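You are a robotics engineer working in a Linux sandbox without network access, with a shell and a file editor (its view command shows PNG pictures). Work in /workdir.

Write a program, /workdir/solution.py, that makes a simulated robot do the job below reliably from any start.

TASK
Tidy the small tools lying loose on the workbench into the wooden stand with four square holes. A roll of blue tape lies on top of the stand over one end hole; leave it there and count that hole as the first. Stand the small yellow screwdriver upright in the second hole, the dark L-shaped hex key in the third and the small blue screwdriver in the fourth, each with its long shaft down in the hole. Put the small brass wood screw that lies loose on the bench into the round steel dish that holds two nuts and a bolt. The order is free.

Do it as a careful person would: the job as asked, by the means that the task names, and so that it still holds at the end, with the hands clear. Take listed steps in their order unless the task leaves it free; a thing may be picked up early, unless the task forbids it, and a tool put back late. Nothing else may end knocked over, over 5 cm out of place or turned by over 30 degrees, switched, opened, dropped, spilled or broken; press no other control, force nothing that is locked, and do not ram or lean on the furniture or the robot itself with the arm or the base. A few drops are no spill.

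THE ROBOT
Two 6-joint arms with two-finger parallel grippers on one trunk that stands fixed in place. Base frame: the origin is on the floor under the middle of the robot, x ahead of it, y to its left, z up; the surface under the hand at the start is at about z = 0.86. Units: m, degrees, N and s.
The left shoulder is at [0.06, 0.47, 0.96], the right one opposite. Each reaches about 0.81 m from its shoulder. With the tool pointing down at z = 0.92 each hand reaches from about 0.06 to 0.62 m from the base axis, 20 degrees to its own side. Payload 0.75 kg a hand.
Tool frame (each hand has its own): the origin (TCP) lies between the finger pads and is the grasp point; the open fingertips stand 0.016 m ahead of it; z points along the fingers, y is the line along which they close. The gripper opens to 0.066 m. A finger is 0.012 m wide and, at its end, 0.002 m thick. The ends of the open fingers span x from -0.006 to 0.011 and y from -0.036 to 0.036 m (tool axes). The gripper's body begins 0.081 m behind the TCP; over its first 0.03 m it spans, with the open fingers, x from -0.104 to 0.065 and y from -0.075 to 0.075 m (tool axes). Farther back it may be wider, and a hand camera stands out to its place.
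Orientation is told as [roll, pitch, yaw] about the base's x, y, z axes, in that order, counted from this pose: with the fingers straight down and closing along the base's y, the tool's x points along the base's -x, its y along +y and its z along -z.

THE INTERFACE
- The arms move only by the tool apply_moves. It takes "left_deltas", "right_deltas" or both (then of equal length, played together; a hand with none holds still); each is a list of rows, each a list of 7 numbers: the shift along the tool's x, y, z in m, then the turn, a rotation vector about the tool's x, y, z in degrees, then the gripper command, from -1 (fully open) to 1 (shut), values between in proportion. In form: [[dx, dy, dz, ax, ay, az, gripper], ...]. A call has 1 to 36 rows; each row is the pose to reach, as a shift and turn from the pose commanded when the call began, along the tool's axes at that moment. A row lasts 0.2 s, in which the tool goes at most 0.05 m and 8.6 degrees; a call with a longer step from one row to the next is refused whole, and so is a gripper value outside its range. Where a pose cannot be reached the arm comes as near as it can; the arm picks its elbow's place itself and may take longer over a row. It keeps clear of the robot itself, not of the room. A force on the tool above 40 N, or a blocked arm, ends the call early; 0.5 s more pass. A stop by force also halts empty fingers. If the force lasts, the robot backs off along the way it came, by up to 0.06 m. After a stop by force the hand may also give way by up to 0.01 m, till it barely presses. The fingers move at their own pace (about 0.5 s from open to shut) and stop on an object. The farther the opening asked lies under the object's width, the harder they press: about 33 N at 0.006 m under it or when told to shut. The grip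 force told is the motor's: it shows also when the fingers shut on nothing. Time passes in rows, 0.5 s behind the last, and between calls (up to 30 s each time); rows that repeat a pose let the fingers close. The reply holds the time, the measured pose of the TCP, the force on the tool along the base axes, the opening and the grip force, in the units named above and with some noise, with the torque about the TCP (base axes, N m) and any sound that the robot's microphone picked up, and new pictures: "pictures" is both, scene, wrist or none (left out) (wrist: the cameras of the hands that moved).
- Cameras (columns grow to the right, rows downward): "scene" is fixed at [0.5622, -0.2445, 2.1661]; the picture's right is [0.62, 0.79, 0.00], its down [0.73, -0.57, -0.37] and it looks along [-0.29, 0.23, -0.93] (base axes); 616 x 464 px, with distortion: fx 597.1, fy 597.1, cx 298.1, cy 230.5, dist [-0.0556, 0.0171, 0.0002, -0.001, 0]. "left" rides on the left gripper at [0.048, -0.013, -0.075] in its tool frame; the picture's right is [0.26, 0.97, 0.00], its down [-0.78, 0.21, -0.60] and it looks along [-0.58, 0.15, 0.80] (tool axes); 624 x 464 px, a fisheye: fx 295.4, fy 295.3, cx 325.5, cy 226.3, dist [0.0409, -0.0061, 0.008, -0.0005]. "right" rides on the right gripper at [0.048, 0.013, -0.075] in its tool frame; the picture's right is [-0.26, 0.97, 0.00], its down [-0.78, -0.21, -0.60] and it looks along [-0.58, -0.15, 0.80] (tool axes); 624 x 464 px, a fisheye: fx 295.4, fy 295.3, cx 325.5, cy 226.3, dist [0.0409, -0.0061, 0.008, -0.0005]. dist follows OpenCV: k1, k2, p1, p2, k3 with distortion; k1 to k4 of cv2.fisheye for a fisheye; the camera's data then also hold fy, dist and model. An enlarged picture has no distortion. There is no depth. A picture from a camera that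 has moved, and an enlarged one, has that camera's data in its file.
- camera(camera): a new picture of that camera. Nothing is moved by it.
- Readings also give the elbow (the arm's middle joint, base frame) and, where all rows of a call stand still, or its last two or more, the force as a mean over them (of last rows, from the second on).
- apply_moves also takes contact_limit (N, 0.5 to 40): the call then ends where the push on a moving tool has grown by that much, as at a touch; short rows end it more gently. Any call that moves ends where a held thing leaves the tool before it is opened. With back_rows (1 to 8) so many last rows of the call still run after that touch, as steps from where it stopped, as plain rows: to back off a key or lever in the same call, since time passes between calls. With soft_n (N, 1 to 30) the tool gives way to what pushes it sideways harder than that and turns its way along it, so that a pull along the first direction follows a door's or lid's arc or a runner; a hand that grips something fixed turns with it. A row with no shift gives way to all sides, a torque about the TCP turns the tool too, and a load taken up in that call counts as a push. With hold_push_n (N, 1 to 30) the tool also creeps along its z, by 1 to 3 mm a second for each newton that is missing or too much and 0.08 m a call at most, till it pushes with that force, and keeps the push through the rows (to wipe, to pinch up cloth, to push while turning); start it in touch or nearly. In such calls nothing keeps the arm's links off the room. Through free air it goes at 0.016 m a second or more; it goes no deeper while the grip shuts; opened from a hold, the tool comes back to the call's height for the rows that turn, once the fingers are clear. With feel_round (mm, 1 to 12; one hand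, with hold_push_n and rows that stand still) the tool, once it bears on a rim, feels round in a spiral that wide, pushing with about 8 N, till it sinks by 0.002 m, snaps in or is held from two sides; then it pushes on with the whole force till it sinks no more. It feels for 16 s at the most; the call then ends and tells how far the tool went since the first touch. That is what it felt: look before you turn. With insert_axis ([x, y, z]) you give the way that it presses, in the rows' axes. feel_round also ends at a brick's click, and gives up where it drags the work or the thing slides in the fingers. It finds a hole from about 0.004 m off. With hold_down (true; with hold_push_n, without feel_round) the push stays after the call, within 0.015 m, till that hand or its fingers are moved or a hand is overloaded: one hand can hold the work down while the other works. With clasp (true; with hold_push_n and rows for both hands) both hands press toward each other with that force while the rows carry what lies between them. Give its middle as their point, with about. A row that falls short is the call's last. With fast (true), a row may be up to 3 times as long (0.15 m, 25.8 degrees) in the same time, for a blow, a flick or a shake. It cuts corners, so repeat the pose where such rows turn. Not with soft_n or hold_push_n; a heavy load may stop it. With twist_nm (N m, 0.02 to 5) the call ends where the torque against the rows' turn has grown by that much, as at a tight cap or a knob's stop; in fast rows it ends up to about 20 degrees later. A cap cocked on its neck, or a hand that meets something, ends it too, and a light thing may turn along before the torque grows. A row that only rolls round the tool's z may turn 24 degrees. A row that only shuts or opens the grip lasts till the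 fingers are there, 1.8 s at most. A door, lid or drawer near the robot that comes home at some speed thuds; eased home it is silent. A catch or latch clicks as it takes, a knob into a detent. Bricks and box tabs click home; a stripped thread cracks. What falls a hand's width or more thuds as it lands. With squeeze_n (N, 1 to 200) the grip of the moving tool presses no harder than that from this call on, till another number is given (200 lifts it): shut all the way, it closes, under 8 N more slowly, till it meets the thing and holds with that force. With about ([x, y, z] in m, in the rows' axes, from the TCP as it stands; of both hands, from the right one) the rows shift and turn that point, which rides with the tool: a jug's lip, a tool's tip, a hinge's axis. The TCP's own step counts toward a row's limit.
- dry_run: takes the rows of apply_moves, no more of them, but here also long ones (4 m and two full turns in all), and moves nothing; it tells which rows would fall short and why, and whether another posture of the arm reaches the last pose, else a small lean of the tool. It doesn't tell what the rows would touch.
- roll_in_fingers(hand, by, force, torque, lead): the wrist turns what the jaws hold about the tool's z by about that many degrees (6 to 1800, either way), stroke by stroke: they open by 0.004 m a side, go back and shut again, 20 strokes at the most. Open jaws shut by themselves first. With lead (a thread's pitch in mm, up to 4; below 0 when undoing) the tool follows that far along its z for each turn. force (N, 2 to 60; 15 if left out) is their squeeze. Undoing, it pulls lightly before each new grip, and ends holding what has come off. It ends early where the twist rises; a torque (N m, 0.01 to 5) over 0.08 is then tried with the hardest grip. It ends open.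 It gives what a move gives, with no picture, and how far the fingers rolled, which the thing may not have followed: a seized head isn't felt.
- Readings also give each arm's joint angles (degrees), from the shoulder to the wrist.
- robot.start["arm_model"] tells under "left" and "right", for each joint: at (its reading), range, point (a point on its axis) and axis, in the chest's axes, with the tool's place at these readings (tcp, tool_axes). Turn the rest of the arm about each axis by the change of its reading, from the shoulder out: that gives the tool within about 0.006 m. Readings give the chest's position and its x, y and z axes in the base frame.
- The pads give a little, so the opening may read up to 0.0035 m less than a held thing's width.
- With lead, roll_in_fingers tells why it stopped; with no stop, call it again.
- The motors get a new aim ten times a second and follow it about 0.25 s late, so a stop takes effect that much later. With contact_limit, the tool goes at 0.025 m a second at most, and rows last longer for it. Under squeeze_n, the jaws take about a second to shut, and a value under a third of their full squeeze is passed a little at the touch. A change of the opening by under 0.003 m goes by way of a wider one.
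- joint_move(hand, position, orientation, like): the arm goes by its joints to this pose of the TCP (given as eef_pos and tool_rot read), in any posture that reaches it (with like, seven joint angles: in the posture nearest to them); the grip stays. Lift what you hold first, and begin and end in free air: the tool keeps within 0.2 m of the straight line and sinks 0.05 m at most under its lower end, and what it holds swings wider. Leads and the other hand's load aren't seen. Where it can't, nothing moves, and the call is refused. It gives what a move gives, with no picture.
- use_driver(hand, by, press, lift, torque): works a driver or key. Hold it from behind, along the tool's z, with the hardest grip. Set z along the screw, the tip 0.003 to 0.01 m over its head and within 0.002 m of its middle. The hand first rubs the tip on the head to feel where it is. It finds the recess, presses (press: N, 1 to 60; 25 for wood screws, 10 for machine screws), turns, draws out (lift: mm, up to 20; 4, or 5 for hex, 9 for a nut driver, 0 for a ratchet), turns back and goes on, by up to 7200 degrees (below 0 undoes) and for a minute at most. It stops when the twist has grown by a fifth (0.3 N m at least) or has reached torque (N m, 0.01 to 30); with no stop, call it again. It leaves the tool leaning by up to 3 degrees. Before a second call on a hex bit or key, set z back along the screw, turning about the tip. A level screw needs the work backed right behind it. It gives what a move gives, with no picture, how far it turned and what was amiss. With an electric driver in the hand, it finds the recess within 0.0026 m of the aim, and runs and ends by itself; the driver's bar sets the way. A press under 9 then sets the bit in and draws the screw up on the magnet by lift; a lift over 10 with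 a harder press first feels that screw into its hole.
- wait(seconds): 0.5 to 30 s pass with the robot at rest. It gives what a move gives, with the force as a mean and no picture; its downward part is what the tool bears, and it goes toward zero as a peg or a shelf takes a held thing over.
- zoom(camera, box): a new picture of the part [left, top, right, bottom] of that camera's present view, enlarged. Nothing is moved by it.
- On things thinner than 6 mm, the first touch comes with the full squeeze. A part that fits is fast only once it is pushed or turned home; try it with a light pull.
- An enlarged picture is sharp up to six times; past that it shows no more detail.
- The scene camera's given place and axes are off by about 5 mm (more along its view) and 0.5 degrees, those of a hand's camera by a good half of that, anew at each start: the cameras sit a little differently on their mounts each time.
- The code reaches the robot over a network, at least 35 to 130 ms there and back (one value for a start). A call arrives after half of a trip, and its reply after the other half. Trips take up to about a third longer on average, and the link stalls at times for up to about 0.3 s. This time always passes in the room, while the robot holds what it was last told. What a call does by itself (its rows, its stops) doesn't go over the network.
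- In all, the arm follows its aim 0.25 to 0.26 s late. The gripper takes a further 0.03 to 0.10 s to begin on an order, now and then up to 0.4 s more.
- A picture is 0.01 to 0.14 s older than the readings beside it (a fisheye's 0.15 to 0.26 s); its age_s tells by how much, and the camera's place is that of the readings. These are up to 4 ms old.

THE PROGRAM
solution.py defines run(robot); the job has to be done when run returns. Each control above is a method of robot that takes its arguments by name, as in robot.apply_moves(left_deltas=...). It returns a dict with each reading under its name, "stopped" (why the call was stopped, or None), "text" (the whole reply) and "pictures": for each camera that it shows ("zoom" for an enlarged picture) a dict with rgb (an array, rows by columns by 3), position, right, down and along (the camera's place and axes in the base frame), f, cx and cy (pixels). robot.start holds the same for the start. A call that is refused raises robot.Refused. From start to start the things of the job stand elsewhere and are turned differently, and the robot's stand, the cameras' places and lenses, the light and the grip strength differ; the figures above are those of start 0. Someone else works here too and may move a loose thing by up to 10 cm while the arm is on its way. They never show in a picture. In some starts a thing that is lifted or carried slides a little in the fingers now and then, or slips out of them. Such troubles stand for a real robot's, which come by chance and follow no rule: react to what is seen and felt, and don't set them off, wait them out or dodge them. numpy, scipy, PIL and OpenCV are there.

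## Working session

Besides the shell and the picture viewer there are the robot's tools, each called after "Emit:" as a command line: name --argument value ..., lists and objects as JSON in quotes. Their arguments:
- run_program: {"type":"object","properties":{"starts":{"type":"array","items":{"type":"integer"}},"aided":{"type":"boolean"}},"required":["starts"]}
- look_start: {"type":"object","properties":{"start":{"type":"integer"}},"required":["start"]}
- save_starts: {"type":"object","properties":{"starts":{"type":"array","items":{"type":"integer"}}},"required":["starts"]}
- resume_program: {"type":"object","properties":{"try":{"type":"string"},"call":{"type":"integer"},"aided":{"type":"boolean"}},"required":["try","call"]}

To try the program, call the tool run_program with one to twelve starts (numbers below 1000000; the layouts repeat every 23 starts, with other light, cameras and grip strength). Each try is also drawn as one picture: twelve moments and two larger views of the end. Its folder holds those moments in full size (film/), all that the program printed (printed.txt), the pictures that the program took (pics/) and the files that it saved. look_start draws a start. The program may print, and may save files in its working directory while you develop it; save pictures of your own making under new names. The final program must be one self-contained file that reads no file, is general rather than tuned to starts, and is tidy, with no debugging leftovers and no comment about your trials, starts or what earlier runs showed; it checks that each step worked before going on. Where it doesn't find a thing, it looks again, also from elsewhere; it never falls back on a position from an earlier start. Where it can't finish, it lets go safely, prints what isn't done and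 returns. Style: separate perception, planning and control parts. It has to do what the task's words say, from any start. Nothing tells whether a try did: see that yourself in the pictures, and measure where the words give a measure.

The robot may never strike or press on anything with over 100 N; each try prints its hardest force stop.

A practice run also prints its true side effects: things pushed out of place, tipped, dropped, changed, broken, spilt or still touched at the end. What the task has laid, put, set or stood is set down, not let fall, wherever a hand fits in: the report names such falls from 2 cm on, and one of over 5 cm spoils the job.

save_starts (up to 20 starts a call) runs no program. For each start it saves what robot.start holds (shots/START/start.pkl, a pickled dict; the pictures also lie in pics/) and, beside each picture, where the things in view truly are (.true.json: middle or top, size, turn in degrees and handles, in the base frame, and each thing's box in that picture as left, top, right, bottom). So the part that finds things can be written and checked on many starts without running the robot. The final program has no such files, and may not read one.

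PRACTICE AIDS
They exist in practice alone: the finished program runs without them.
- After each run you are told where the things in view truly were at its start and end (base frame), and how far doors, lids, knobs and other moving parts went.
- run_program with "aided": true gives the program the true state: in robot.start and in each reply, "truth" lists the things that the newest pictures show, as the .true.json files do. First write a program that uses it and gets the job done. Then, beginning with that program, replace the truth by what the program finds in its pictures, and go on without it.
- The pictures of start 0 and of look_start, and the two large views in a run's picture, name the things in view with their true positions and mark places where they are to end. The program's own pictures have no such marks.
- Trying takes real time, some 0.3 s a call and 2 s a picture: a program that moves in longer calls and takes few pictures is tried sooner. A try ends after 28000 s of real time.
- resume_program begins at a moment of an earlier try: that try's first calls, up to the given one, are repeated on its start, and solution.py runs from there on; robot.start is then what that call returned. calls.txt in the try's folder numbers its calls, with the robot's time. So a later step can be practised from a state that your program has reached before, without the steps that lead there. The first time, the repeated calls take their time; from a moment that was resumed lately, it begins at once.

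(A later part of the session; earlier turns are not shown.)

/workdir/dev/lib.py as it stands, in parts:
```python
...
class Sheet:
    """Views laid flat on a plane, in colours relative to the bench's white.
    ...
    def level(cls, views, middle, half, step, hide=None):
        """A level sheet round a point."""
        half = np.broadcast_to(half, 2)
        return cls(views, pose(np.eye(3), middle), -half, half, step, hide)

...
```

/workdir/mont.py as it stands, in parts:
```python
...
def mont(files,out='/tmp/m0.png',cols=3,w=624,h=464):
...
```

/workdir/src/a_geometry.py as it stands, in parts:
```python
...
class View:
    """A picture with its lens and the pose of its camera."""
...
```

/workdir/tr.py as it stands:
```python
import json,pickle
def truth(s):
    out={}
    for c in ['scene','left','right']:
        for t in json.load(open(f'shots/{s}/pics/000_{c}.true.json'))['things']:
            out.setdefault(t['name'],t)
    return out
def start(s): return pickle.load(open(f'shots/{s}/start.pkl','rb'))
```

```bash
cd /workdir && cat src/c_detection.py
```

```text
# ======================================================================================
# Perception: the things on the bench
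# ======================================================================================


def bench_white(view):
    """The colour that the white bench top has in a view."""
    colours = view.rgb[::3, ::3].reshape(-1, 3).astype(np.float32)
    top = colours.max(1)
    pale = (colours.min(1) > 0.75 * top) & (top > 0.5 * np.percentile(top, 99))
    if pale.sum() < 100:
        return np.full(3, 220, np.float32)
    unclipped = pale & (top < 248)
    cast = np.median(colours[unclipped] / top[unclipped, None], axis=0) if unclipped.sum() > 100 else np.ones(3)
    return np.float32(cast * max(np.percentile(top[pale], 80), 120))


class Sheet:
    """Views laid flat on a plane, in colours relative to the bench's white.

    Columns run along the frame's x and rows along its y.
    """

    def __init__(self, views, frame, low, high, step, hide=None):
        self.frame, self.low, self.step = frame, np.asarray(low, float), step
        columns, rows = np.maximum(np.round((high - self.low) / step).astype(int) + 1, 1)
        points = self.points(np.dstack(np.meshgrid(np.arange(columns), np.arange(rows))))
        total, weights = np.zeros((rows, columns, 3), np.float32), np.zeros((rows, columns), np.float32)
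        for view in views:
            pixels = view.project(points).astype(np.float32)
            inset = np.minimum(pixels, np.float32(view.rgb.shape[1::-1]) - pixels).min(-1)
            weight = np.float32(view.shows(pixels) * np.clip(inset, 1, 40) ** 2)
            if hide is not None:
                weight *= cv2.remap(hide, pixels, None, cv2.INTER_NEAREST) == 0
            total += cv2.remap(view.rgb, pixels, None, cv2.INTER_CUBIC) * weight[..., None] / bench_white(view)
            weights += weight
        self.seen = weights > 0
        self.rgb = total / np.maximum(weights, 1)[..., None]

    @classmethod
    def level(cls, views, middle, half, step, hide=None):
        """A level sheet round a point."""
        half = np.broadcast_to(half, 2)
        return cls(views, pose(np.eye(3), middle), -half, half, step, hide)

    def points(self, cells):
        flat = self.low + self.step * np.asarray(cells, float)
        return flat @ self.frame[:3, :2].T + self.frame[:3, 3]

    def cells(self, points):
        return (place(inverse(self.frame), points)[..., :2] - self.low) / self.step


def ramp(values, low, high):
    return np.clip((values - low) / (high - low), 0, 1).astype(np.float32)


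def disc(diameter, step):
    size = int(round(diameter / step)) | 1
    return cv2.getStructuringElement(cv2.MORPH_ELLIPSE, (size, size))


def thin_darkness(channel, step):
    """How much darker than their surroundings narrow things are, with their gleams filled in."""
    around = cv2.morphologyEx(channel, cv2.MORPH_CLOSE, disc(0.011, step))
    return 1 - cv2.morphologyEx(channel, cv2.MORPH_OPEN, disc(0.003, step)) / np.maximum(around, 0.05), around


def evidence(sheet, look):
    """How well each cell of a sheet fits a look, from 0 to 1."""
    red, green, blue = np.where(sheet.seen, np.moveaxis(sheet.rgb, -1, 0), np.float32(0))
    if look in ("cyan", "navy"):
        greenish = ramp((green - red) / np.maximum(blue - red, 0.02), 0.36, 0.48)
        return ramp((blue - red) / (blue + 0.06), 0.25, 0.45) * (greenish if look == "cyan" else 1 - greenish)
    if look == "yellow":
        return ramp((green - blue) / (green + 0.03), 0.48, 0.62) * ramp(green / (red + 0.01), 0.58, 0.66)
    if look == "steel":
        contrast, around = thin_darkness(red, sheet.step)
        return ramp(contrast, 0.1, 0.4) * ramp(around, 0.15, 0.25)
    if look == "brass":
        return ramp(thin_darkness(blue, sheet.step)[0], 0.3, 0.6) * evidence(sheet, "golden")
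    if look == "golden":
        return ramp((green - blue) / (green + 0.04), 0.1, 0.28) * ramp(green / (red + 0.01), 0.55, 0.65)
    wood = cv2.morphologyEx(red, cv2.MORPH_CLOSE, np.ones_like(disc(0.036, sheet.step)))
    return ramp(1 - red / np.maximum(wood, 0.05), 0.25, 0.6) * ramp(wood, 0.1, 0.2)


@dataclass(frozen=True)
class Kind:
    """A slim thing. Its frame has the origin at its butt and x toward its tip; lying, z is up."""

    name: str
    length: float
    radius: float
    handle: float
    shaft_width: float
    grip_places: tuple
    outline: tuple  # for each look: its weight and its boxes as (from x, to x, from y, to y) in mm


HEX_KEY = Kind("hex key", 0.093, 0.0028, 0.0, 0.0055, (0.018,),
               (("steel", 1.0, ((0, 93, -2.8, 2.8), (0, 5.5, 0, 12.5))),))
YELLOW = Kind("yellow screwdriver", 0.144, 0.0098, 0.078, 0.0046, (0.026, 0.018),
              (("yellow", 0.7, ((0, 43, -9, 9), (43, 57, -6.5, 6.5), (57, 77, -9, 9))),
               ("steel", 0.3, ((80, 144, -2.5, 2.5),))))
BLUE = Kind("blue screwdriver", 0.155, 0.0087, 0.085, 0.005, (0.034, 0.02),
            (("cyan", 0.7, ((0, 60, -8.5, 8.5), (60, 77, -6, 6), (77, 84, -7.5, 7.5))),
             ("steel", 0.3, ((87, 154, -2.5, 2.5),))))
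SCREW = Kind("brass screw", 0.04, 0.003, 0.0, 0.004, (0.014, 0.02),
             (("brass", 1.0, ((0, 3, -3.6, 3.6), (3, 30, -2, 2), (30, 39, -1.3, 1.3))),))
HOLE_NUMBERS = {HEX_KEY: 3, YELLOW: 2, BLUE: 4}
KINDS = (HEX_KEY, YELLOW, BLUE, SCREW)

HOLE_PITCH, HOLE_HALF, HOLE_DEPTH = 0.067, 0.014, 0.078
STAND_TOP, STAND_HALF_WIDTH, STAND_END = BENCH_Z + 0.09, 0.04, 0.045
TAPE_RADIUS, TAPE_TOP = 0.031, STAND_TOP + 0.019
DISH_RADIUS, DISH_FLOOR_RADIUS, DISH_RIM, DISH_FLOOR = 0.074, 0.06, BENCH_Z + 0.042, BENCH_Z + 0.014
OPEN_HOLES = (("hollow", 1.0, tuple((67 * n - 14, 67 * n + 14, -14, 14) for n in (1, 2, 3))),)


def level_frame(origin, angle):
    return pose(turn(angle * UP), origin)


def bearing(frame):
    return np.arctan2(frame[1, 0], frame[0, 0])


def stencils(outline, length, step):
    """For each look of an outline: the look, its weight, the mask of its inside and that of the band round it."""
    reach = np.arange(-round((length / 2 + 0.02) / step), round((length / 2 + 0.02) / step) + 1)
    x, y = np.meshgrid(1000 * (length / 2 + step * reach), 1000 * step * reach[np.abs(step * reach) < 0.022])
    out = []
    for look, weight, boxes in outline:
        outside = np.min([np.max([x0 - x, x - x1, y0 - y, y - y1], axis=0) for x0, x1, y0, y1 in boxes], axis=0)
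        out.append((look, weight, ramp(outside, 500 * step, -500 * step), ramp(outside, 0, 2) * (outside < 5)))
    return out


def fit_outline(sheet, looks, outline, length, middle, angles, slack):
    """The best match of an outline whose middle is within slack of a point: its score and its frame."""
    masks = stencils(outline, length, sheet.step)
    margin = np.round(np.broadcast_to(slack, 2) / sheet.step).astype(int)
    size = np.array(masks[0][2].shape[::-1]) + 2 * margin
    best_score, best_frame = -1.0, None
    for angle in angles:
        spin = turn(angle * UP)[:2, :2]
        warp = np.column_stack([spin, sheet.cells(middle) - spin @ (size - 1) / 2])

        def patch(values):
            return cv2.warpAffine(values, warp, tuple(size), flags=cv2.INTER_LINEAR | cv2.WARP_INVERSE_MAP)

        def mean_under(values, mask):
            return (cv2.matchTemplate(values, mask, cv2.TM_CCORR)
                    / np.maximum(cv2.matchTemplate(seen, mask, cv2.TM_CCORR), 0.6 * mask.sum()))

        seen, patches = patch(np.float32(sheet.seen)), {look: patch(looks[look]) for look, *_ in masks}
        for flip in (1, -1):
            scores = sum(weight * (mean_under(patches[look], inside[::flip]) - mean_under(patches[look], band[::flip]))
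                         for look, weight, inside, band in masks)
            _, score, _, cell = cv2.minMaxLoc(scores)
            if score > best_score:
                centre = sheet.points(sheet.cells(middle) + spin @ (cell - margin))
                best_score, best_frame = score, level_frame(centre - heading(angle) * length / 2, angle)
    return best_score, best_frame


def streaks(values, sheet, length, width, count):
    """Middles and directions of the strongest streaks of about that size."""
    step = 0.0015
    small = cv2.resize(values, None, fx=sheet.step / step, fy=sheet.step / step, interpolation=cv2.INTER_AREA)
    reach = step * np.arange(-round(length / 2 / step) - 6, round(length / 2 / step) + 7)
    x, y = np.meshgrid(reach, reach)
    angles, responses = np.radians(np.arange(0, 180, 5)), []
    for angle in angles:
        along, across = np.abs(x * np.cos(angle) + y * np.sin(angle)), np.abs(y * np.cos(angle) - x * np.sin(angle))
        inside = (along < length / 2) & (across < width / 2)
        beside = (along < length / 2) & (np.abs(across - width / 2 - 0.004) < 0.002)
        responses.append(cv2.filter2D(small, -1, np.float32(inside / inside.sum() - beside / beside.sum())))
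    strongest, direction, found = np.max(responses, axis=0), np.argmax(responses, axis=0), []
    for _ in range(count):
        _, strength, _, cell = cv2.minMaxLoc(strongest)
        if strength < 0.2:
            break
        found.append((sheet.points((np.array(cell) + 0.5) * step / sheet.step), angles[direction[cell[::-1]]]))
        cv2.circle(strongest, cell, int(length / 2 / step), 0, -1)
    return found


def looks_of(sheet, outline):
    return {look: evidence(sheet, look) * sheet.seen for look, _, _ in outline}


def middle_of(kind, frame):
    return place(frame, [kind.length / 2, 0, 0])


def refit(views, kind, frame, slack=0.012, hide=None):
    """The score and frame of a lying thing close to where it is thought to be."""
    sheet = Sheet.level(views, middle_of(kind, frame), kind.length / 2 + slack + 0.03, 0.0005, hide)
    looks, score = looks_of(sheet, kind.outline), 0.0
    for angles, reach in ((np.arange(-12, 13, 3), slack), (np.arange(-2.5, 2.6, 0.5), 0.003)):
        score, frame = fit_outline(sheet, looks, kind.outline, kind.length, middle_of(kind, frame),
                                   bearing(frame) + np.radians(angles), reach)
    return score, frame


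def search(sheet, kind, skip=()):
    """Scores and frames of what could be a thing lying on a level sheet, the best first.

    skip lists the (kind, frame) of things already found, which are painted out.
    """
    looks = looks_of(sheet, kind.outline)
    for other, frame in skip:
        ends = np.round(sheet.cells(place(frame, [[0, 0, 0], [other.length, 0, 0]]))).astype(int)
        for values in looks.values():
            cv2.line(values, tuple(ends[0]), tuple(ends[1]), 0, int(0.009 / sheet.step))
    span, found = kind.handle or kind.length, []
    for middle, angle in streaks(looks[kind.outline[0][0]], sheet, span, 2 * kind.radius, 6):
        fits = [fit_outline(sheet, looks, kind.outline, kind.length, middle + heading(way) * (kind.length - span) / 2,
                            way + np.radians(np.arange(-6, 7, 1.5)), (0.02, 0.006)) for way in (angle, angle + np.pi)]
        found.append(max(fits, key=lambda fit: fit[0]))
    return sorted(found, key=lambda fit: -fit[0])


def edge_strengths(sheet):
    """The slopes of the log brightness along a sheet's columns and rows."""
    logs = cv2.GaussianBlur(np.log(sheet.rgb.mean(-1) + 0.1), (0, 0), 0.0006 / sheet.step)
    inner = cv2.erode(np.uint8(sheet.seen), disc(0.005, sheet.step))
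    return [inner * np.gradient(logs, axis=axis) * 0.001 / sheet.step for axis in (1, 0)]


def sample(values, cells):
    return ndimage.map_coordinates(values, np.moveaxis(cells[..., ::-1], -1, 0), order=1)


def hole_middle(stand, number):
    return place(stand, [HOLE_PITCH * (number - 1), 0, 0])


def refit_stand(views, stand, slack=0.004, hide=None):
    """Moves the stand's frame (origin in the first hole's mouth, x along the row) onto the holes' rims."""
    middle = np.array([2 * HOLE_PITCH, 0])
    sheet = Sheet(views, stand, middle - (0.1, 0.055), middle + (0.1, 0.055), 0.0004, hide)
    slope_x, slope_y = [np.clip(slope, -0.15, 0.15) for slope in edge_strengths(sheet)]
    run = np.linspace(-0.011, 0.011, 12)
    shifts = np.array(list(itertools.product(np.arange(-slack, slack + 1e-6, 0.0004), repeat=2)))
    best_score, best = -1.0, stand
    for angle in np.radians(np.arange(-1.5, 1.6, 0.25)):
        spin, scores = turn(angle * UP)[:2, :2], 0.0
        for offset, side in itertools.product((-HOLE_PITCH, 0, HOLE_PITCH), (-1, 1)):
            edge = np.full_like(run, side * HOLE_HALF)
            for slope, rim in ((slope_x, (offset + edge, run)), (slope_y, (offset + run, edge))):
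                spots = middle + np.column_stack(rim) @ spin.T + shifts[:, None]
                scores = scores + side * sample(slope, (spots - sheet.low) / sheet.step).mean(1) / (12 * 0.15)
        if scores.max() > best_score:
            origin = middle + shifts[np.argmax(scores)] - spin @ middle
            best_score, best = scores.max(), stand @ level_frame([*origin, 0], angle)
    return best_score, best


def whole_bench(views, height, step, hide=None):
    return Sheet.level(views, [0.45, 0.03, height], (0.3, 0.65), step, hide)


def find_stand(views):
    """The stand's frame, from the roll of tape and the three open holes in a row with it, or None."""
    sheet = whole_bench(views, TAPE_TOP, 0.002)
    ring = np.float32(disc(2 * TAPE_RADIUS, sheet.step))
    cv2.circle(ring, (len(ring) // 2,) * 2, int(0.02 / sheet.step), 0, -1)
    rings, fits = cv2.filter2D(evidence(sheet, "navy"), -1, ring / ring.sum()), []
    for _ in range(3):
        _, strength, _, cell = cv2.minMaxLoc(rings)
        if strength < 0.3:
            break
        cv2.circle(rings, cell, len(ring), 0, -1)
        tape = sheet.points(cell) + (STAND_TOP - TAPE_TOP) * UP
        top = Sheet.level(views, tape, 0.25, 0.001)
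        looks = looks_of(top, OPEN_HOLES)
        fits += [fit_outline(top, looks, OPEN_HOLES, 4 * HOLE_PITCH, tape + 2 * HOLE_PITCH * heading(angle),
                             [angle], 0.012) for angle in np.radians(np.arange(0, 360, 2))]
    score, stand = max(fits, key=lambda fit: fit[0], default=(0, None))
    dbg("stand", score)
    return refit_stand(views, stand)[1] if score > 0.4 else None


def find_dish(views, near=None, hide=None):
    """The middle of the dish's rim, or None."""
    step = 0.001
    sheet = whole_bench(views, DISH_RIM, step, hide) if near is None else Sheet.level(views, near, 0.2, step, hide)
    slope_x, slope_y = edge_strengths(sheet)
    power = slope_x ** 2 + slope_y ** 2 + 0.03 ** 2
    reach = np.arange(-80, 81) * step
    x, y = np.meshgrid(reach, reach)
    radius, angle = np.hypot(x, y), np.arctan2(y, x)
    rim, bowl = np.float32(np.abs(radius - DISH_RADIUS) < 0.002), np.float32(radius < DISH_RADIUS - 0.004)

    def total(values, kernel):
        return cv2.filter2D(np.float32(values), -1, np.float32(kernel), borderType=cv2.BORDER_CONSTANT)

    roundness = (total((slope_x ** 2 - slope_y ** 2) / power, rim * np.cos(2 * angle))
                 + total(2 * slope_x * slope_y / power, rim * np.sin(2 * angle)))
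    roundness /= np.maximum(total(sheet.seen, rim), 0.45 * rim.sum())
    top = sheet.rgb.max(-1)
    steel = sheet.seen & (top < 0.85) & (sheet.rgb.min(-1) > 0.65 * top - 0.03)
    greyness = total(steel, bowl) / np.maximum(total(sheet.seen, bowl), 1)
    _, score, _, cell = cv2.minMaxLoc(roundness * ramp(greyness, 0.2, 0.6))
    dbg("dish", score, sheet.points(cell))
    return sheet.points(cell) if score > 0.4 else None


def dish_contents(views, dish):
    """Points on the nuts and the bolt, which are rough against the dish's smooth floor."""
    sheet = Sheet.level(views, [*dish[:2], DISH_FLOOR + 0.006], DISH_RADIUS, 0.0005)
    logs = cv2.GaussianBlur(np.log(sheet.rgb.mean(-1) + 0.1), (0, 0), 0.8)
    roughness = cv2.GaussianBlur(np.abs(logs - ndimage.median_filter(logs, 15)), (0, 0), 3)
    points = sheet.points(4 * np.argwhere(roughness[::4, ::4] > 0.035)[:, ::-1])
    return points[np.linalg.norm(points[:, :2] - dish[:2], axis=1) < DISH_FLOOR_RADIUS - 0.006]


def find_bench_edge(sheet):
    """The x of the red strip along the bench's front, as a polynomial in y."""
    red, green, blue = np.moveaxis(sheet.rgb, -1, 0)
    strip = cv2.erode(np.uint8((red > 1.35 * green) & (green < 1.35 * blue) & (red > 0.2)), disc(0.005, sheet.step))
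    rows = np.flatnonzero(strip.any(1))[::10]
    if len(rows) < 10:
        return None
    x, y, _ = sheet.points(np.column_stack([strip[rows].argmax(1), rows])).T
    half = len(rows) // 2
    slope = np.median((x[-half:] - x[:half]) / (y[-half:] - y[:half]))
    return np.array([slope, np.median(x - slope * y)])


class Clutter:
    """The rest of what is on the bench, as the space through which no camera saw the bare bench."""

    STEP = 0.008
    CORNER = np.array([0.14, -0.85, BENCH_Z + 0.004])

    def __init__(self, views, edge, is_known):
        """views lists (view, mask of what hides the bench); is_known tells which spots are modelled elsewhere."""
        voxels = self.CORNER + self.STEP * np.moveaxis(np.mgrid[:90, :220, :28], 0, -1)
        votes = np.zeros(voxels.shape[:3], int)
        for view, hide in views:
            colours = view.rgb / bench_white(view)
            bare = (colours.min(-1) > 0.8 * colours.max(-1)) & (colours.max(-1) > 0.33)
            pixels = view.project(voxels)
            shown = view.shows(pixels)
            columns, rows = np.round(pixels[shown]).astype(int).T
            votes[shown] += bare[rows, columns] if hide is None else (bare & (hide == 0))[rows, columns]
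        filled = np.logical_and.accumulate(votes < 2, axis=2)
        filled[..., 16:] = False
        ground = voxels[:, :, 0]
        counts = (ground[..., 0] > np.polyval(edge, ground[..., 1]) + 0.03) & ~is_known(ground)
        filled = ndimage.binary_opening(filled & counts[..., None], np.ones((3, 3, 1)))
        self.heights = filled.sum(2) * self.STEP
        self.distances = (ndimage.distance_transform_edt(~filled) - 0.8) * self.STEP

    def distance(self, points):
        cells = np.moveaxis((points - self.CORNER) / self.STEP, -1, 0)
        return ndimage.map_coordinates(self.distances, cells, order=1, mode="nearest")
```

```bash
cd /workdir && cat src/f_control.py dev/u.py dev/exp2.py dev/t1.py
```

```text
# ======================================================================================
# Control
# ======================================================================================

FULL_OPENING = 0.066


def eased(count):
    """Shares of a way, one a row, that start and end slowly."""
    steps = np.minimum(np.minimum(np.arange(1, count + 1), np.arange(count, 0, -1)) - 0.5, 2.0)
    return np.cumsum(steps) / steps.sum()


def spaced(way, step, angle):
    """Rows along way(share) that go at most step metres and angle degrees each."""
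    samples = [way(share) for share in np.linspace(0, 1, 41)]
    efforts = [max(np.divide(gap(a, b), (step, angle))) + 1e-9 for a, b in zip(samples, samples[1:])]
    spent = np.concatenate([[0], np.cumsum(efforts)])
    count = int(np.ceil(spent[-1])) + (2 if spent[-1] > 1 else 1)
    return [way(share) for share in np.interp(eased(count) * spent[-1], spent, np.linspace(0, 1, 41))]


class Rig:
    """The robot in true poses: it keeps the commanded poses and applies the calibration."""

    def __init__(self, robot):
        self.robot = robot
        self.reply = robot.start
        self.calibration = Calibration(robot.start)
        self.chains = self.calibration.chains
        self.commands = {hand: read_pose(robot.start, hand) for hand in SIDE}
        self.grips = {hand: 1 - 2 * min(self.opening(hand) / FULL_OPENING, 1) for hand in SIDE}

    def joints(self, hand):
        return read_joints(self.reply, hand) + self.calibration.offsets(hand)

    def tool(self, hand):
        return self.calibration.correction(hand, read_joints(self.reply, hand)) @ read_pose(self.reply, hand)

    def opening(self, hand):
        return self.reply[hand + "_opening"]

    def shot(self, camera, picture):
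        joints = None if camera == "scene" else read_joints(self.reply, camera)
        view = View(picture)
        view.frame = self.calibration.camera_frame(camera, view.given, joints)
        return camera, view, joints

    def look(self, camera):
        return self.shot(camera, self.robot.camera(camera=camera)["pictures"][camera])[1]

    def zoom(self, camera, whole, points):
        """An enlarged view of the part of the camera's whole view that shows the points, or None."""
        pixels = whole.project(points)
        size = np.array(whole.rgb.shape[1::-1])
        low, high = np.clip(pixels.min(0), 0, size), np.clip(pixels.max(0) + 1, 0, size)
        if (high - low).min() < 16:
            return None
        try:
            reply = self.robot.zoom(camera=camera, box=[int(v) for v in (*low, *high)])
        except self.robot.Refused:
            return None
        return self.shot(camera, reply["pictures"]["zoom"])[1]

    def play(self, tracks, **options):
        """Plays the commanded poses of one hand or both; tells whether all were played."""
        length = max(len(track) for track in tracks.values())
        tracks = {hand: track + track[-1:] * (length - len(track)) for hand, track in tracks.items()}
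        done = 0
        while done < length:
            count = min(36, length - done)
            for hand, track in tracks.items():
                angles = [gap(self.commands[hand], goal)[1] for goal in track[done:done + count]]
                count = next((i for i, angle in enumerate(angles) if angle > 120), count)
            rows = {hand + "_deltas": [self.row(hand, goal) for goal in track[done:done + count]]
                    for hand, track in tracks.items()}
            self.reply = self.robot.apply_moves(**rows, **options)
            if self.reply["stopped"] or "out of reach" in self.reply["text"]:
                dbg("STOP", [l for l in self.reply["text"].split("\n") if not l.startswith(("left_", "right_", "time_s", "chest", "left joints", "right joints"))])
                for hand, track in tracks.items():
                    self.commands[hand] = self.stopped_at(hand, track[done:done + count])
                return False
            done += count
            for hand, track in tracks.items():
                self.commands[hand] = track[done - 1]
        return True

    def row(self, hand, goal):
        step = inverse(self.commands[hand]) @ goal
        return [float(v) for v in (*step[:3, 3], *np.degrees(turn_of(step[:3, :3])), self.grips[hand])]

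    def stopped_at(self, hand, track):
        """The commanded pose after a stop: on the rows' way, as far along as the tool got."""
        now, track = read_pose(self.reply, hand), [self.commands[hand]] + track
        along = [blend(a, b, share) for a, b in zip(track, track[1:]) for share in np.linspace(0, 1, 11)]
        nearest = min(along, key=lambda goal: np.hypot(*np.divide(gap(now, goal), (0.001, 1))))
        return nearest if np.all(np.less(gap(now, nearest), (0.015, 3))) else now

    def aim(self, hand, joints):
        """The command under which the hand takes these true joint angles."""
        return self.chains[hand].forward(joints - self.calibration.offsets(hand))[0]

    def joint_track(self, hand, route, step=0.035, angle=6.5):
        """Commanded poses that lead through the route's joint angles."""
        first = self.chains[hand].solve(self.commands[hand], read_joints(self.reply, hand))
        first = self.joints(hand) if first is None else first + self.calibration.offsets(hand)
        route = np.array([first] + list(route))
        knots = np.concatenate([[0], np.cumsum(np.abs(np.diff(route, axis=0)).max(1) + 0.05)])

        def way(share):
            return self.aim(hand, np.array([np.interp(share * knots[-1], knots, column) for column in route.T]))
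        return spaced(way, step, angle)
import sys,pickle,glob,time;sys.path[:0]=['/workdir/dev','/workdir']
import lib
from lib import *
from tr import *
from mont import mont
def V(d):
    v=View.__new__(View);v.__dict__.update(d);return v
def log(run):
    f=open(run+'/log.pkl','rb');out=[]
    while True:
        try: out.append(pickle.load(f))
        except Exception: return out

def attitude(yaw,pitch,roll): return turn(np.radians(yaw)*UP)@turn([0,-np.radians(pitch),0])@turn([np.radians(roll),0,0])@FINGERS_DOWN
def run(robot):
    rig=Rig(robot);shots=[rig.shot(h,robot.start['pictures'][h]) for h in SIDE]
    lag=[]
    def both(x,y,z,yaw,pitch,roll,hands=SIDE,**k):
        tr={};Q={}
        for h in hands:
            s=SIDE[h];q=rig.chains[h].solve(pose(attitude(s*yaw,pitch,s*roll),[x,s*y,z]),rig.joints(h));Q[h]=(rig.joints(h),q)
            tr[h]=rig.joint_track(h,[q]);tr[h]+=tr[h][-1:]*4
        rig.play(tr,**k)
        for h in hands: lag.append((h,*Q[h],rig.joints(h),rig.reply[h+'_mean force'],rig.reply[h+'_wrist_torque']))
    for v in [(.30,.17,1.08,0,20,0),(.42,.17,1.06,0,0,-10),(.46,.20,1.08,-50,20,0),(.46,.24,1.07,40,10,-15),(.40,.25,1.12,0,35,0),(.36,.30,1.04,-30,30,15),(.52,.32,1.06,-90,10,0),(.50,.30,1.10,-15,15,20),(.30,.36,1.10,-40,20,-15),(.30,.26,1.04,20,0,0)]:
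        both(*v,pictures='wrist');shots+=[rig.shot(h,rig.reply['pictures'][h]) for h in SIDE]
    both(.22,.68,1.16,50,10,0)
    whole=rig.look('scene')
    for x in (.31,.56):
      for y in (-.48,-.24,0,.24,.48):
        v=rig.zoom('scene',whole,[[x+a*.14,y+.03+b*.135,BENCH_Z] for a in(-1,1) for b in(-1,1)])
        if v is not None: shots.append(('scene',v,None))
    import time;t=time.time()
    print(rig.calibration.fit(shots),time.time()-t)
    R=['right']
    both(.3,.3,1.1,0,20,0,R)
    rig.grips['right']=.4
    both(.36,.22,1.05,-90,90,0,R)
    def snap():
        T=rig.tool('right');v=rig.zoom('scene',whole,place(T,[[a*.1,b*.09,c] for a in(-1,1) for b in(-1,1) for c in (.03,-.2)]));shape.append((v,T,rig.opening('right')))
    shape=[];snap()
    q=rig.joints('right');q[5]+=np.pi/2*(-1 if q[5]>0 else 1)
    t=rig.joint_track('right',[q]);rig.play({'right':t+t[-1:]*3});snap()
    both(.3,.3,1.05,0,20,0,R)
    rng=np.random.default_rng(0)
    for base in [(.3,.3,.95,0,30,0),(.42,.05,1.1,0,60,0)]:
        both(*base,R);p=np.array(base)
        for i in range(10):
            p[:3]+=rng.normal(0,.004 if i<5 else .012,3);both(*p,R)
    pickle.dump(([(c,v.__dict__,j) for c,v,j in shots],[(v.__dict__,T,o) for v,T,o in shape],lag,rig.calibration.values),open('data.pkl','wb'))
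from u import *
ims=[]
for s in (1,19):
    run=f'runs/005_start{s}';shots=[(c,V(d),j) for c,d,j in pickle.load(open(run+'/data.pkl','rb'))[0]];st=log(run)[0][2]
    cal=Calibration(st);cal.fit(shots)
    for h in SIDE:
        q=np.radians([30,10,80,-100,40,130]);print(np.degrees(cal.chains[h].solve(cal.chains[h].forward(q)[0])))
    vs=[v for c,v,j in shots if c=='scene'];t=time.time()
    stand=find_stand(vs);print(stand[:3,3],np.degrees(bearing(stand)),refit_stand(vs,stand)[0],time.time()-t);dish=find_dish(vs);print(time.time()-t)
    S=whole_bench(vs,BENCH_Z+.004,.0008);edge=find_bench_edge(S);print(edge);skip=[]
    for k in (YELLOW,BLUE,HEX_KEY,SCREW):
        r=search(S,k,skip);f=r[0][1];f[2,3]=BENCH_Z+k.radius;sc,f=refit(vs,k,f);skip.append((k,f))
        print(k.name,np.array([a for a,b in r]),round(sc,2),middle_of(k,f),np.degrees(bearing(f)).round(1),round(time.time()-t,1))
    C=Clutter([(v,None) for c,v,j in shots],edge,lambda p:p[...,0]<0);print(time.time()-t)
    S=Sheet(vs,pose(np.eye(3),Clutter.CORNER),[0,0],np.array([89,219])*.008,.002);im=np.clip(S.rgb*220,0,255).astype(np.uint8)
    for p in dish_contents(vs,dish):im[tuple(S.cells(p).round().astype(int)[::-1])]=(255,0,255)
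    ims+=[np.ascontiguousarray(im.transpose(1,0,2)),cv2.applyColorMap(np.uint8(C.heights/.128*255),cv2.COLORMAP_JET)[...,::-1].copy()]
mont(ims,cols=2,w=880,h=360)
```

```bash
cd /workdir && cat tr.py mont.py; python -c "
from tr import *
import json
t=truth(0)
print(json.dumps(t,indent=0)[:3500])
"; cat runs/003_start0/calls.txt | head -60
```

```text
import json,pickle
def truth(s):
    out={}
    for c in ['scene','left','right']:
        for t in json.load(open(f'shots/{s}/pics/000_{c}.true.json'))['things']:
            out.setdefault(t['name'],t)
    return out
def start(s): return pickle.load(open(f'shots/{s}/start.pkl','rb'))
import sys
from PIL import Image
def mont(files,out='/tmp/m0.png',cols=3,w=624,h=464):
    rows=(len(files)+cols-1)//cols
    W=Image.new('RGB',(w*cols,h*rows))
    for i,f in enumerate(files):
        im=Image.open(f) if isinstance(f,str) else Image.fromarray(f)
        s=min(w/im.width,h/im.height)
        if s!=1: im=im.resize((int(im.width*s),int(im.height*s)),Image.LANCZOS)
        W.paste(im,(i%cols*w,i//cols*h))
    W.save(out)
if __name__=='__main__':
    mont([sys.argv[1]+'/pics/'+a+'.png' for a in sys.argv[2:]])
{
"blue screwdriver": {
"name": "blue screwdriver",
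"centre": [
0.313,
-0.223,
0.868
],
"size": [
0.155,
0.017,
0.017
],
"yaw": -17.0,
"tilt": 0,
"foot_top_z": [
0.859,
0.878
],
"box": [
218,
338,
245,
407
]
},
"fourth hole of the tool stand": {
"name": "fourth hole of the tool stand",
"top": [
0.4,
-0.126,
0.872
],
"size": [
0.028,
0.028
],
"yaw": -90.0
},
"stout hex key": {
"name": "stout hex key",
"centre": [
0.263,
-0.106,
0.863
],
"size": [
0.093,
0.015,
0.006
],
"yaw": -9.0,
"tilt": 0,
"foot_top_z": [
0.86,
0.866
],
"box": [
252,
307,
276,
340
]
},
"third hole of the tool stand": {
"name": "third hole of the tool stand",
"top": [
0.4,
-0.059,
0.872
],
"size": [
0.028,
0.028
],
"yaw": -90.0
},
"yellow screwdriver": {
"name": "yellow screwdriver",
"centre": [
0.23,
0.179,
0.87
],
"size": [
0.144,
0.019,
0.019
],
"yaw": 112.0,
"tilt": 1,
"foot_top_z": [
0.859,
0.881
],
"box": [
335,
229,
358,
264
]
},
"brass wood screw": {
"name": "brass wood screw",
"centre": [
0.37,
0.209,
0.863
],
"size": [
0.04,
0.007,
0.007
],
"yaw": -39.0,
"tilt": 3,
"foot_top_z": [
0.858,
0.867
],
"box": [
399,
266,
403,
283
]
},
"steel parts dish": {
"name": "steel parts dish",
"centre": [
0.286,
0.36,
0.881
],
"size": [
0.15,
0.146,
0.042
],
"yaw": -93.0,
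"tilt": 0,
"foot_top_z": [
0.86,
0.902
],
"box": [
396,
176,
460,
236
]
},
"insulating tape": {
"name": "insulating tape",
"centre": [
0.4,
0.075,
0.959
],
"size": [
0.062,
0.062,
0.019
],
"yaw": -90.0,
"tilt": 0,
"foot_top_z": [
0.95,
0.969
],
"box": [
355,
293,
386,
325
]
},
"tool stand": {
"name": "tool stand",
"centre": [
0.4,
-0.02,
0.905
],
"size": [
0.28,
0.08,
0.09
],
"yaw": -90.0,
"tilt": 0,
"foot_top_z": [
0.86,
0.95
],
"box": [
268,
283,
398,
402
]
},
"nail": {
"name": "nail",
"centre": [
0.505,
-0.18,
0.946
],
"moves": "slides",
"axis": [
0.0,
0.0,
-1.0
],
"now": 0.0,
"shut_open": [
0.0,
0.029
]
},
"right screw": {
"name": "right screw",
"centre": [
0.505,
-0.035,
0.909
],
"moves": "turns",
"axis": [
0.0,
0.0,
-1.0
],
"pivot": [
0.505,
-0.035,
0.907
],
"now": 0.0,
"shut_open": [
-1080.0,
0.0
],
"box": [
357,
383,
363,
390
]
},
"left screw": {
"name": "left screw",
"centre": [
0.505,
0.045,
0.917
],
"moves": "turns",
"axis": [
0.0,
0.0,
-1.0
],
"pivot": [
0.505,
0.045,
0.915
],
"now": -1080.0,
"shut_open": [
-1080.0,
0.0
],
"box": [
386,
359,
393,
366
]
},
"nut": {
"name": "nut",
"centre": [
0.269,
0.345,
0.878
],
"size": [
0.019,
0.016,
0.008
],
"yaw": -83.0,
"tilt": 0,
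"foot_top_z": [
0.874,
0.882
],
"box": [
412,
203,
421,
212
]
},
"beech block with a brass plate": {
"name": "beech block with a brass plate",
"centre": [
0.505,
0.005,
0.883
],
"size": [
0.2,
0.09,
0.047
],
"yaw": -90.0,
"tilt": 0,
"foot_top_z": [
0.86,
0.907
],
"box": [
323,
330,
424,
425
]
},
"bolt": {
"name": "bolt",
"centre": [
0.308,
0.359,
0.883
],
"size": [
0.058,
0.02,
0.017
],
"yaw": -93.0,
"tilt": 0,
"foot_top_z": [
0.874,
0.891
],
"box": [
422,
206,
444,
224
]
}
}
1 3.6 s apply_moves
2 6.2 s apply_moves
3 11.3 s apply_moves
4 11.4 s zoom
5 11.4 s zoom
6 11.5 s zoom
7 11.6 s zoom
8 11.6 s dry_run
9 16.6 s apply_moves
10 16.7 s zoom
11 19.1 s apply_moves
12 21.0 s apply_moves
13 22.8 s apply_moves
14 24.8 s apply_moves
15 26.6 s apply_moves
16 29.7 s apply_moves
17 31.7 s apply_moves
18 34.3 s apply_moves
19 35.5 s apply_moves
20 36.6 s apply_moves
```

View /workdir/start0/pics/000_scene.png

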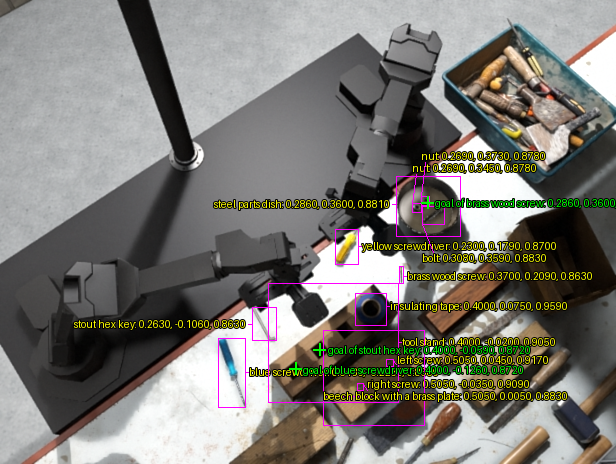

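```bash
cd /workdir && cat > dev/plat.py <<'E'
from u import *
vs=[View(start(s)['pictures']['scene']) for s in range(40)]
ims=[]
for z in (.80,.83,.86,.89):
    S=[Sheet.level([v],[0,0,z],(.4,.8),.003) for v in vs]
    a=sum((s.rgb.mean(-1)<.45)*s.seen*1. for s in S)/np.maximum(sum(s.seen*1. for s in S),1)
    g=sum(s.rgb*s.seen[...,None] for s in S)/np.maximum(sum(s.seen*1. for s in S),1)[...,None]
    ims.append(np.ascontiguousarray(np.clip(g*260,0,255).astype(np.uint8).transpose(1,0,2)))
mont(ims,cols=2,w=535,h=268)
for z in np.arange(.78,.93,.01):
    S=[Sheet.level([v],[0,0,z],(.4,.25),.002) for v in vs]
    g=sum(s.rgb.mean(-1)*s.seen for s in S)/np.maximum(sum(s.seen*1. for s in S),1)
    p=np.diff(g.mean(0));i=np.argmin(p[:200]);j=200+np.argmax(p[200:310])
    print(round(z,2),round(-.4+.002*i,3),round(p[i],3),round(-.4+.002*j,3),round(p[j],3))
E
python dev/plat.py
```

```text
0.78 -0.282 -0.034 0.218 0.035
0.79 -0.272 -0.035 0.188 0.027
0.8 -0.264 -0.038 0.19 0.031
0.81 -0.258 -0.042 0.194 0.03
0.82 -0.254 -0.052 0.196 0.028
0.83 -0.248 -0.058 0.198 0.023
0.84 -0.242 -0.049 0.208 0.022
0.85 -0.236 -0.045 0.208 0.028
0.86 -0.23 -0.044 0.21 0.034
0.87 -0.224 -0.042 0.212 0.033
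0.88 -0.218 -0.035 0.212 0.03
0.89 -0.214 -0.032 0.212 0.03
0.9 -0.208 -0.031 0.214 0.023
0.91 -0.202 -0.028 0.216 0.023
0.92 -0.19 -0.029 0.218 0.023
0.93 -0.184 -0.03 0.218 0.023
```

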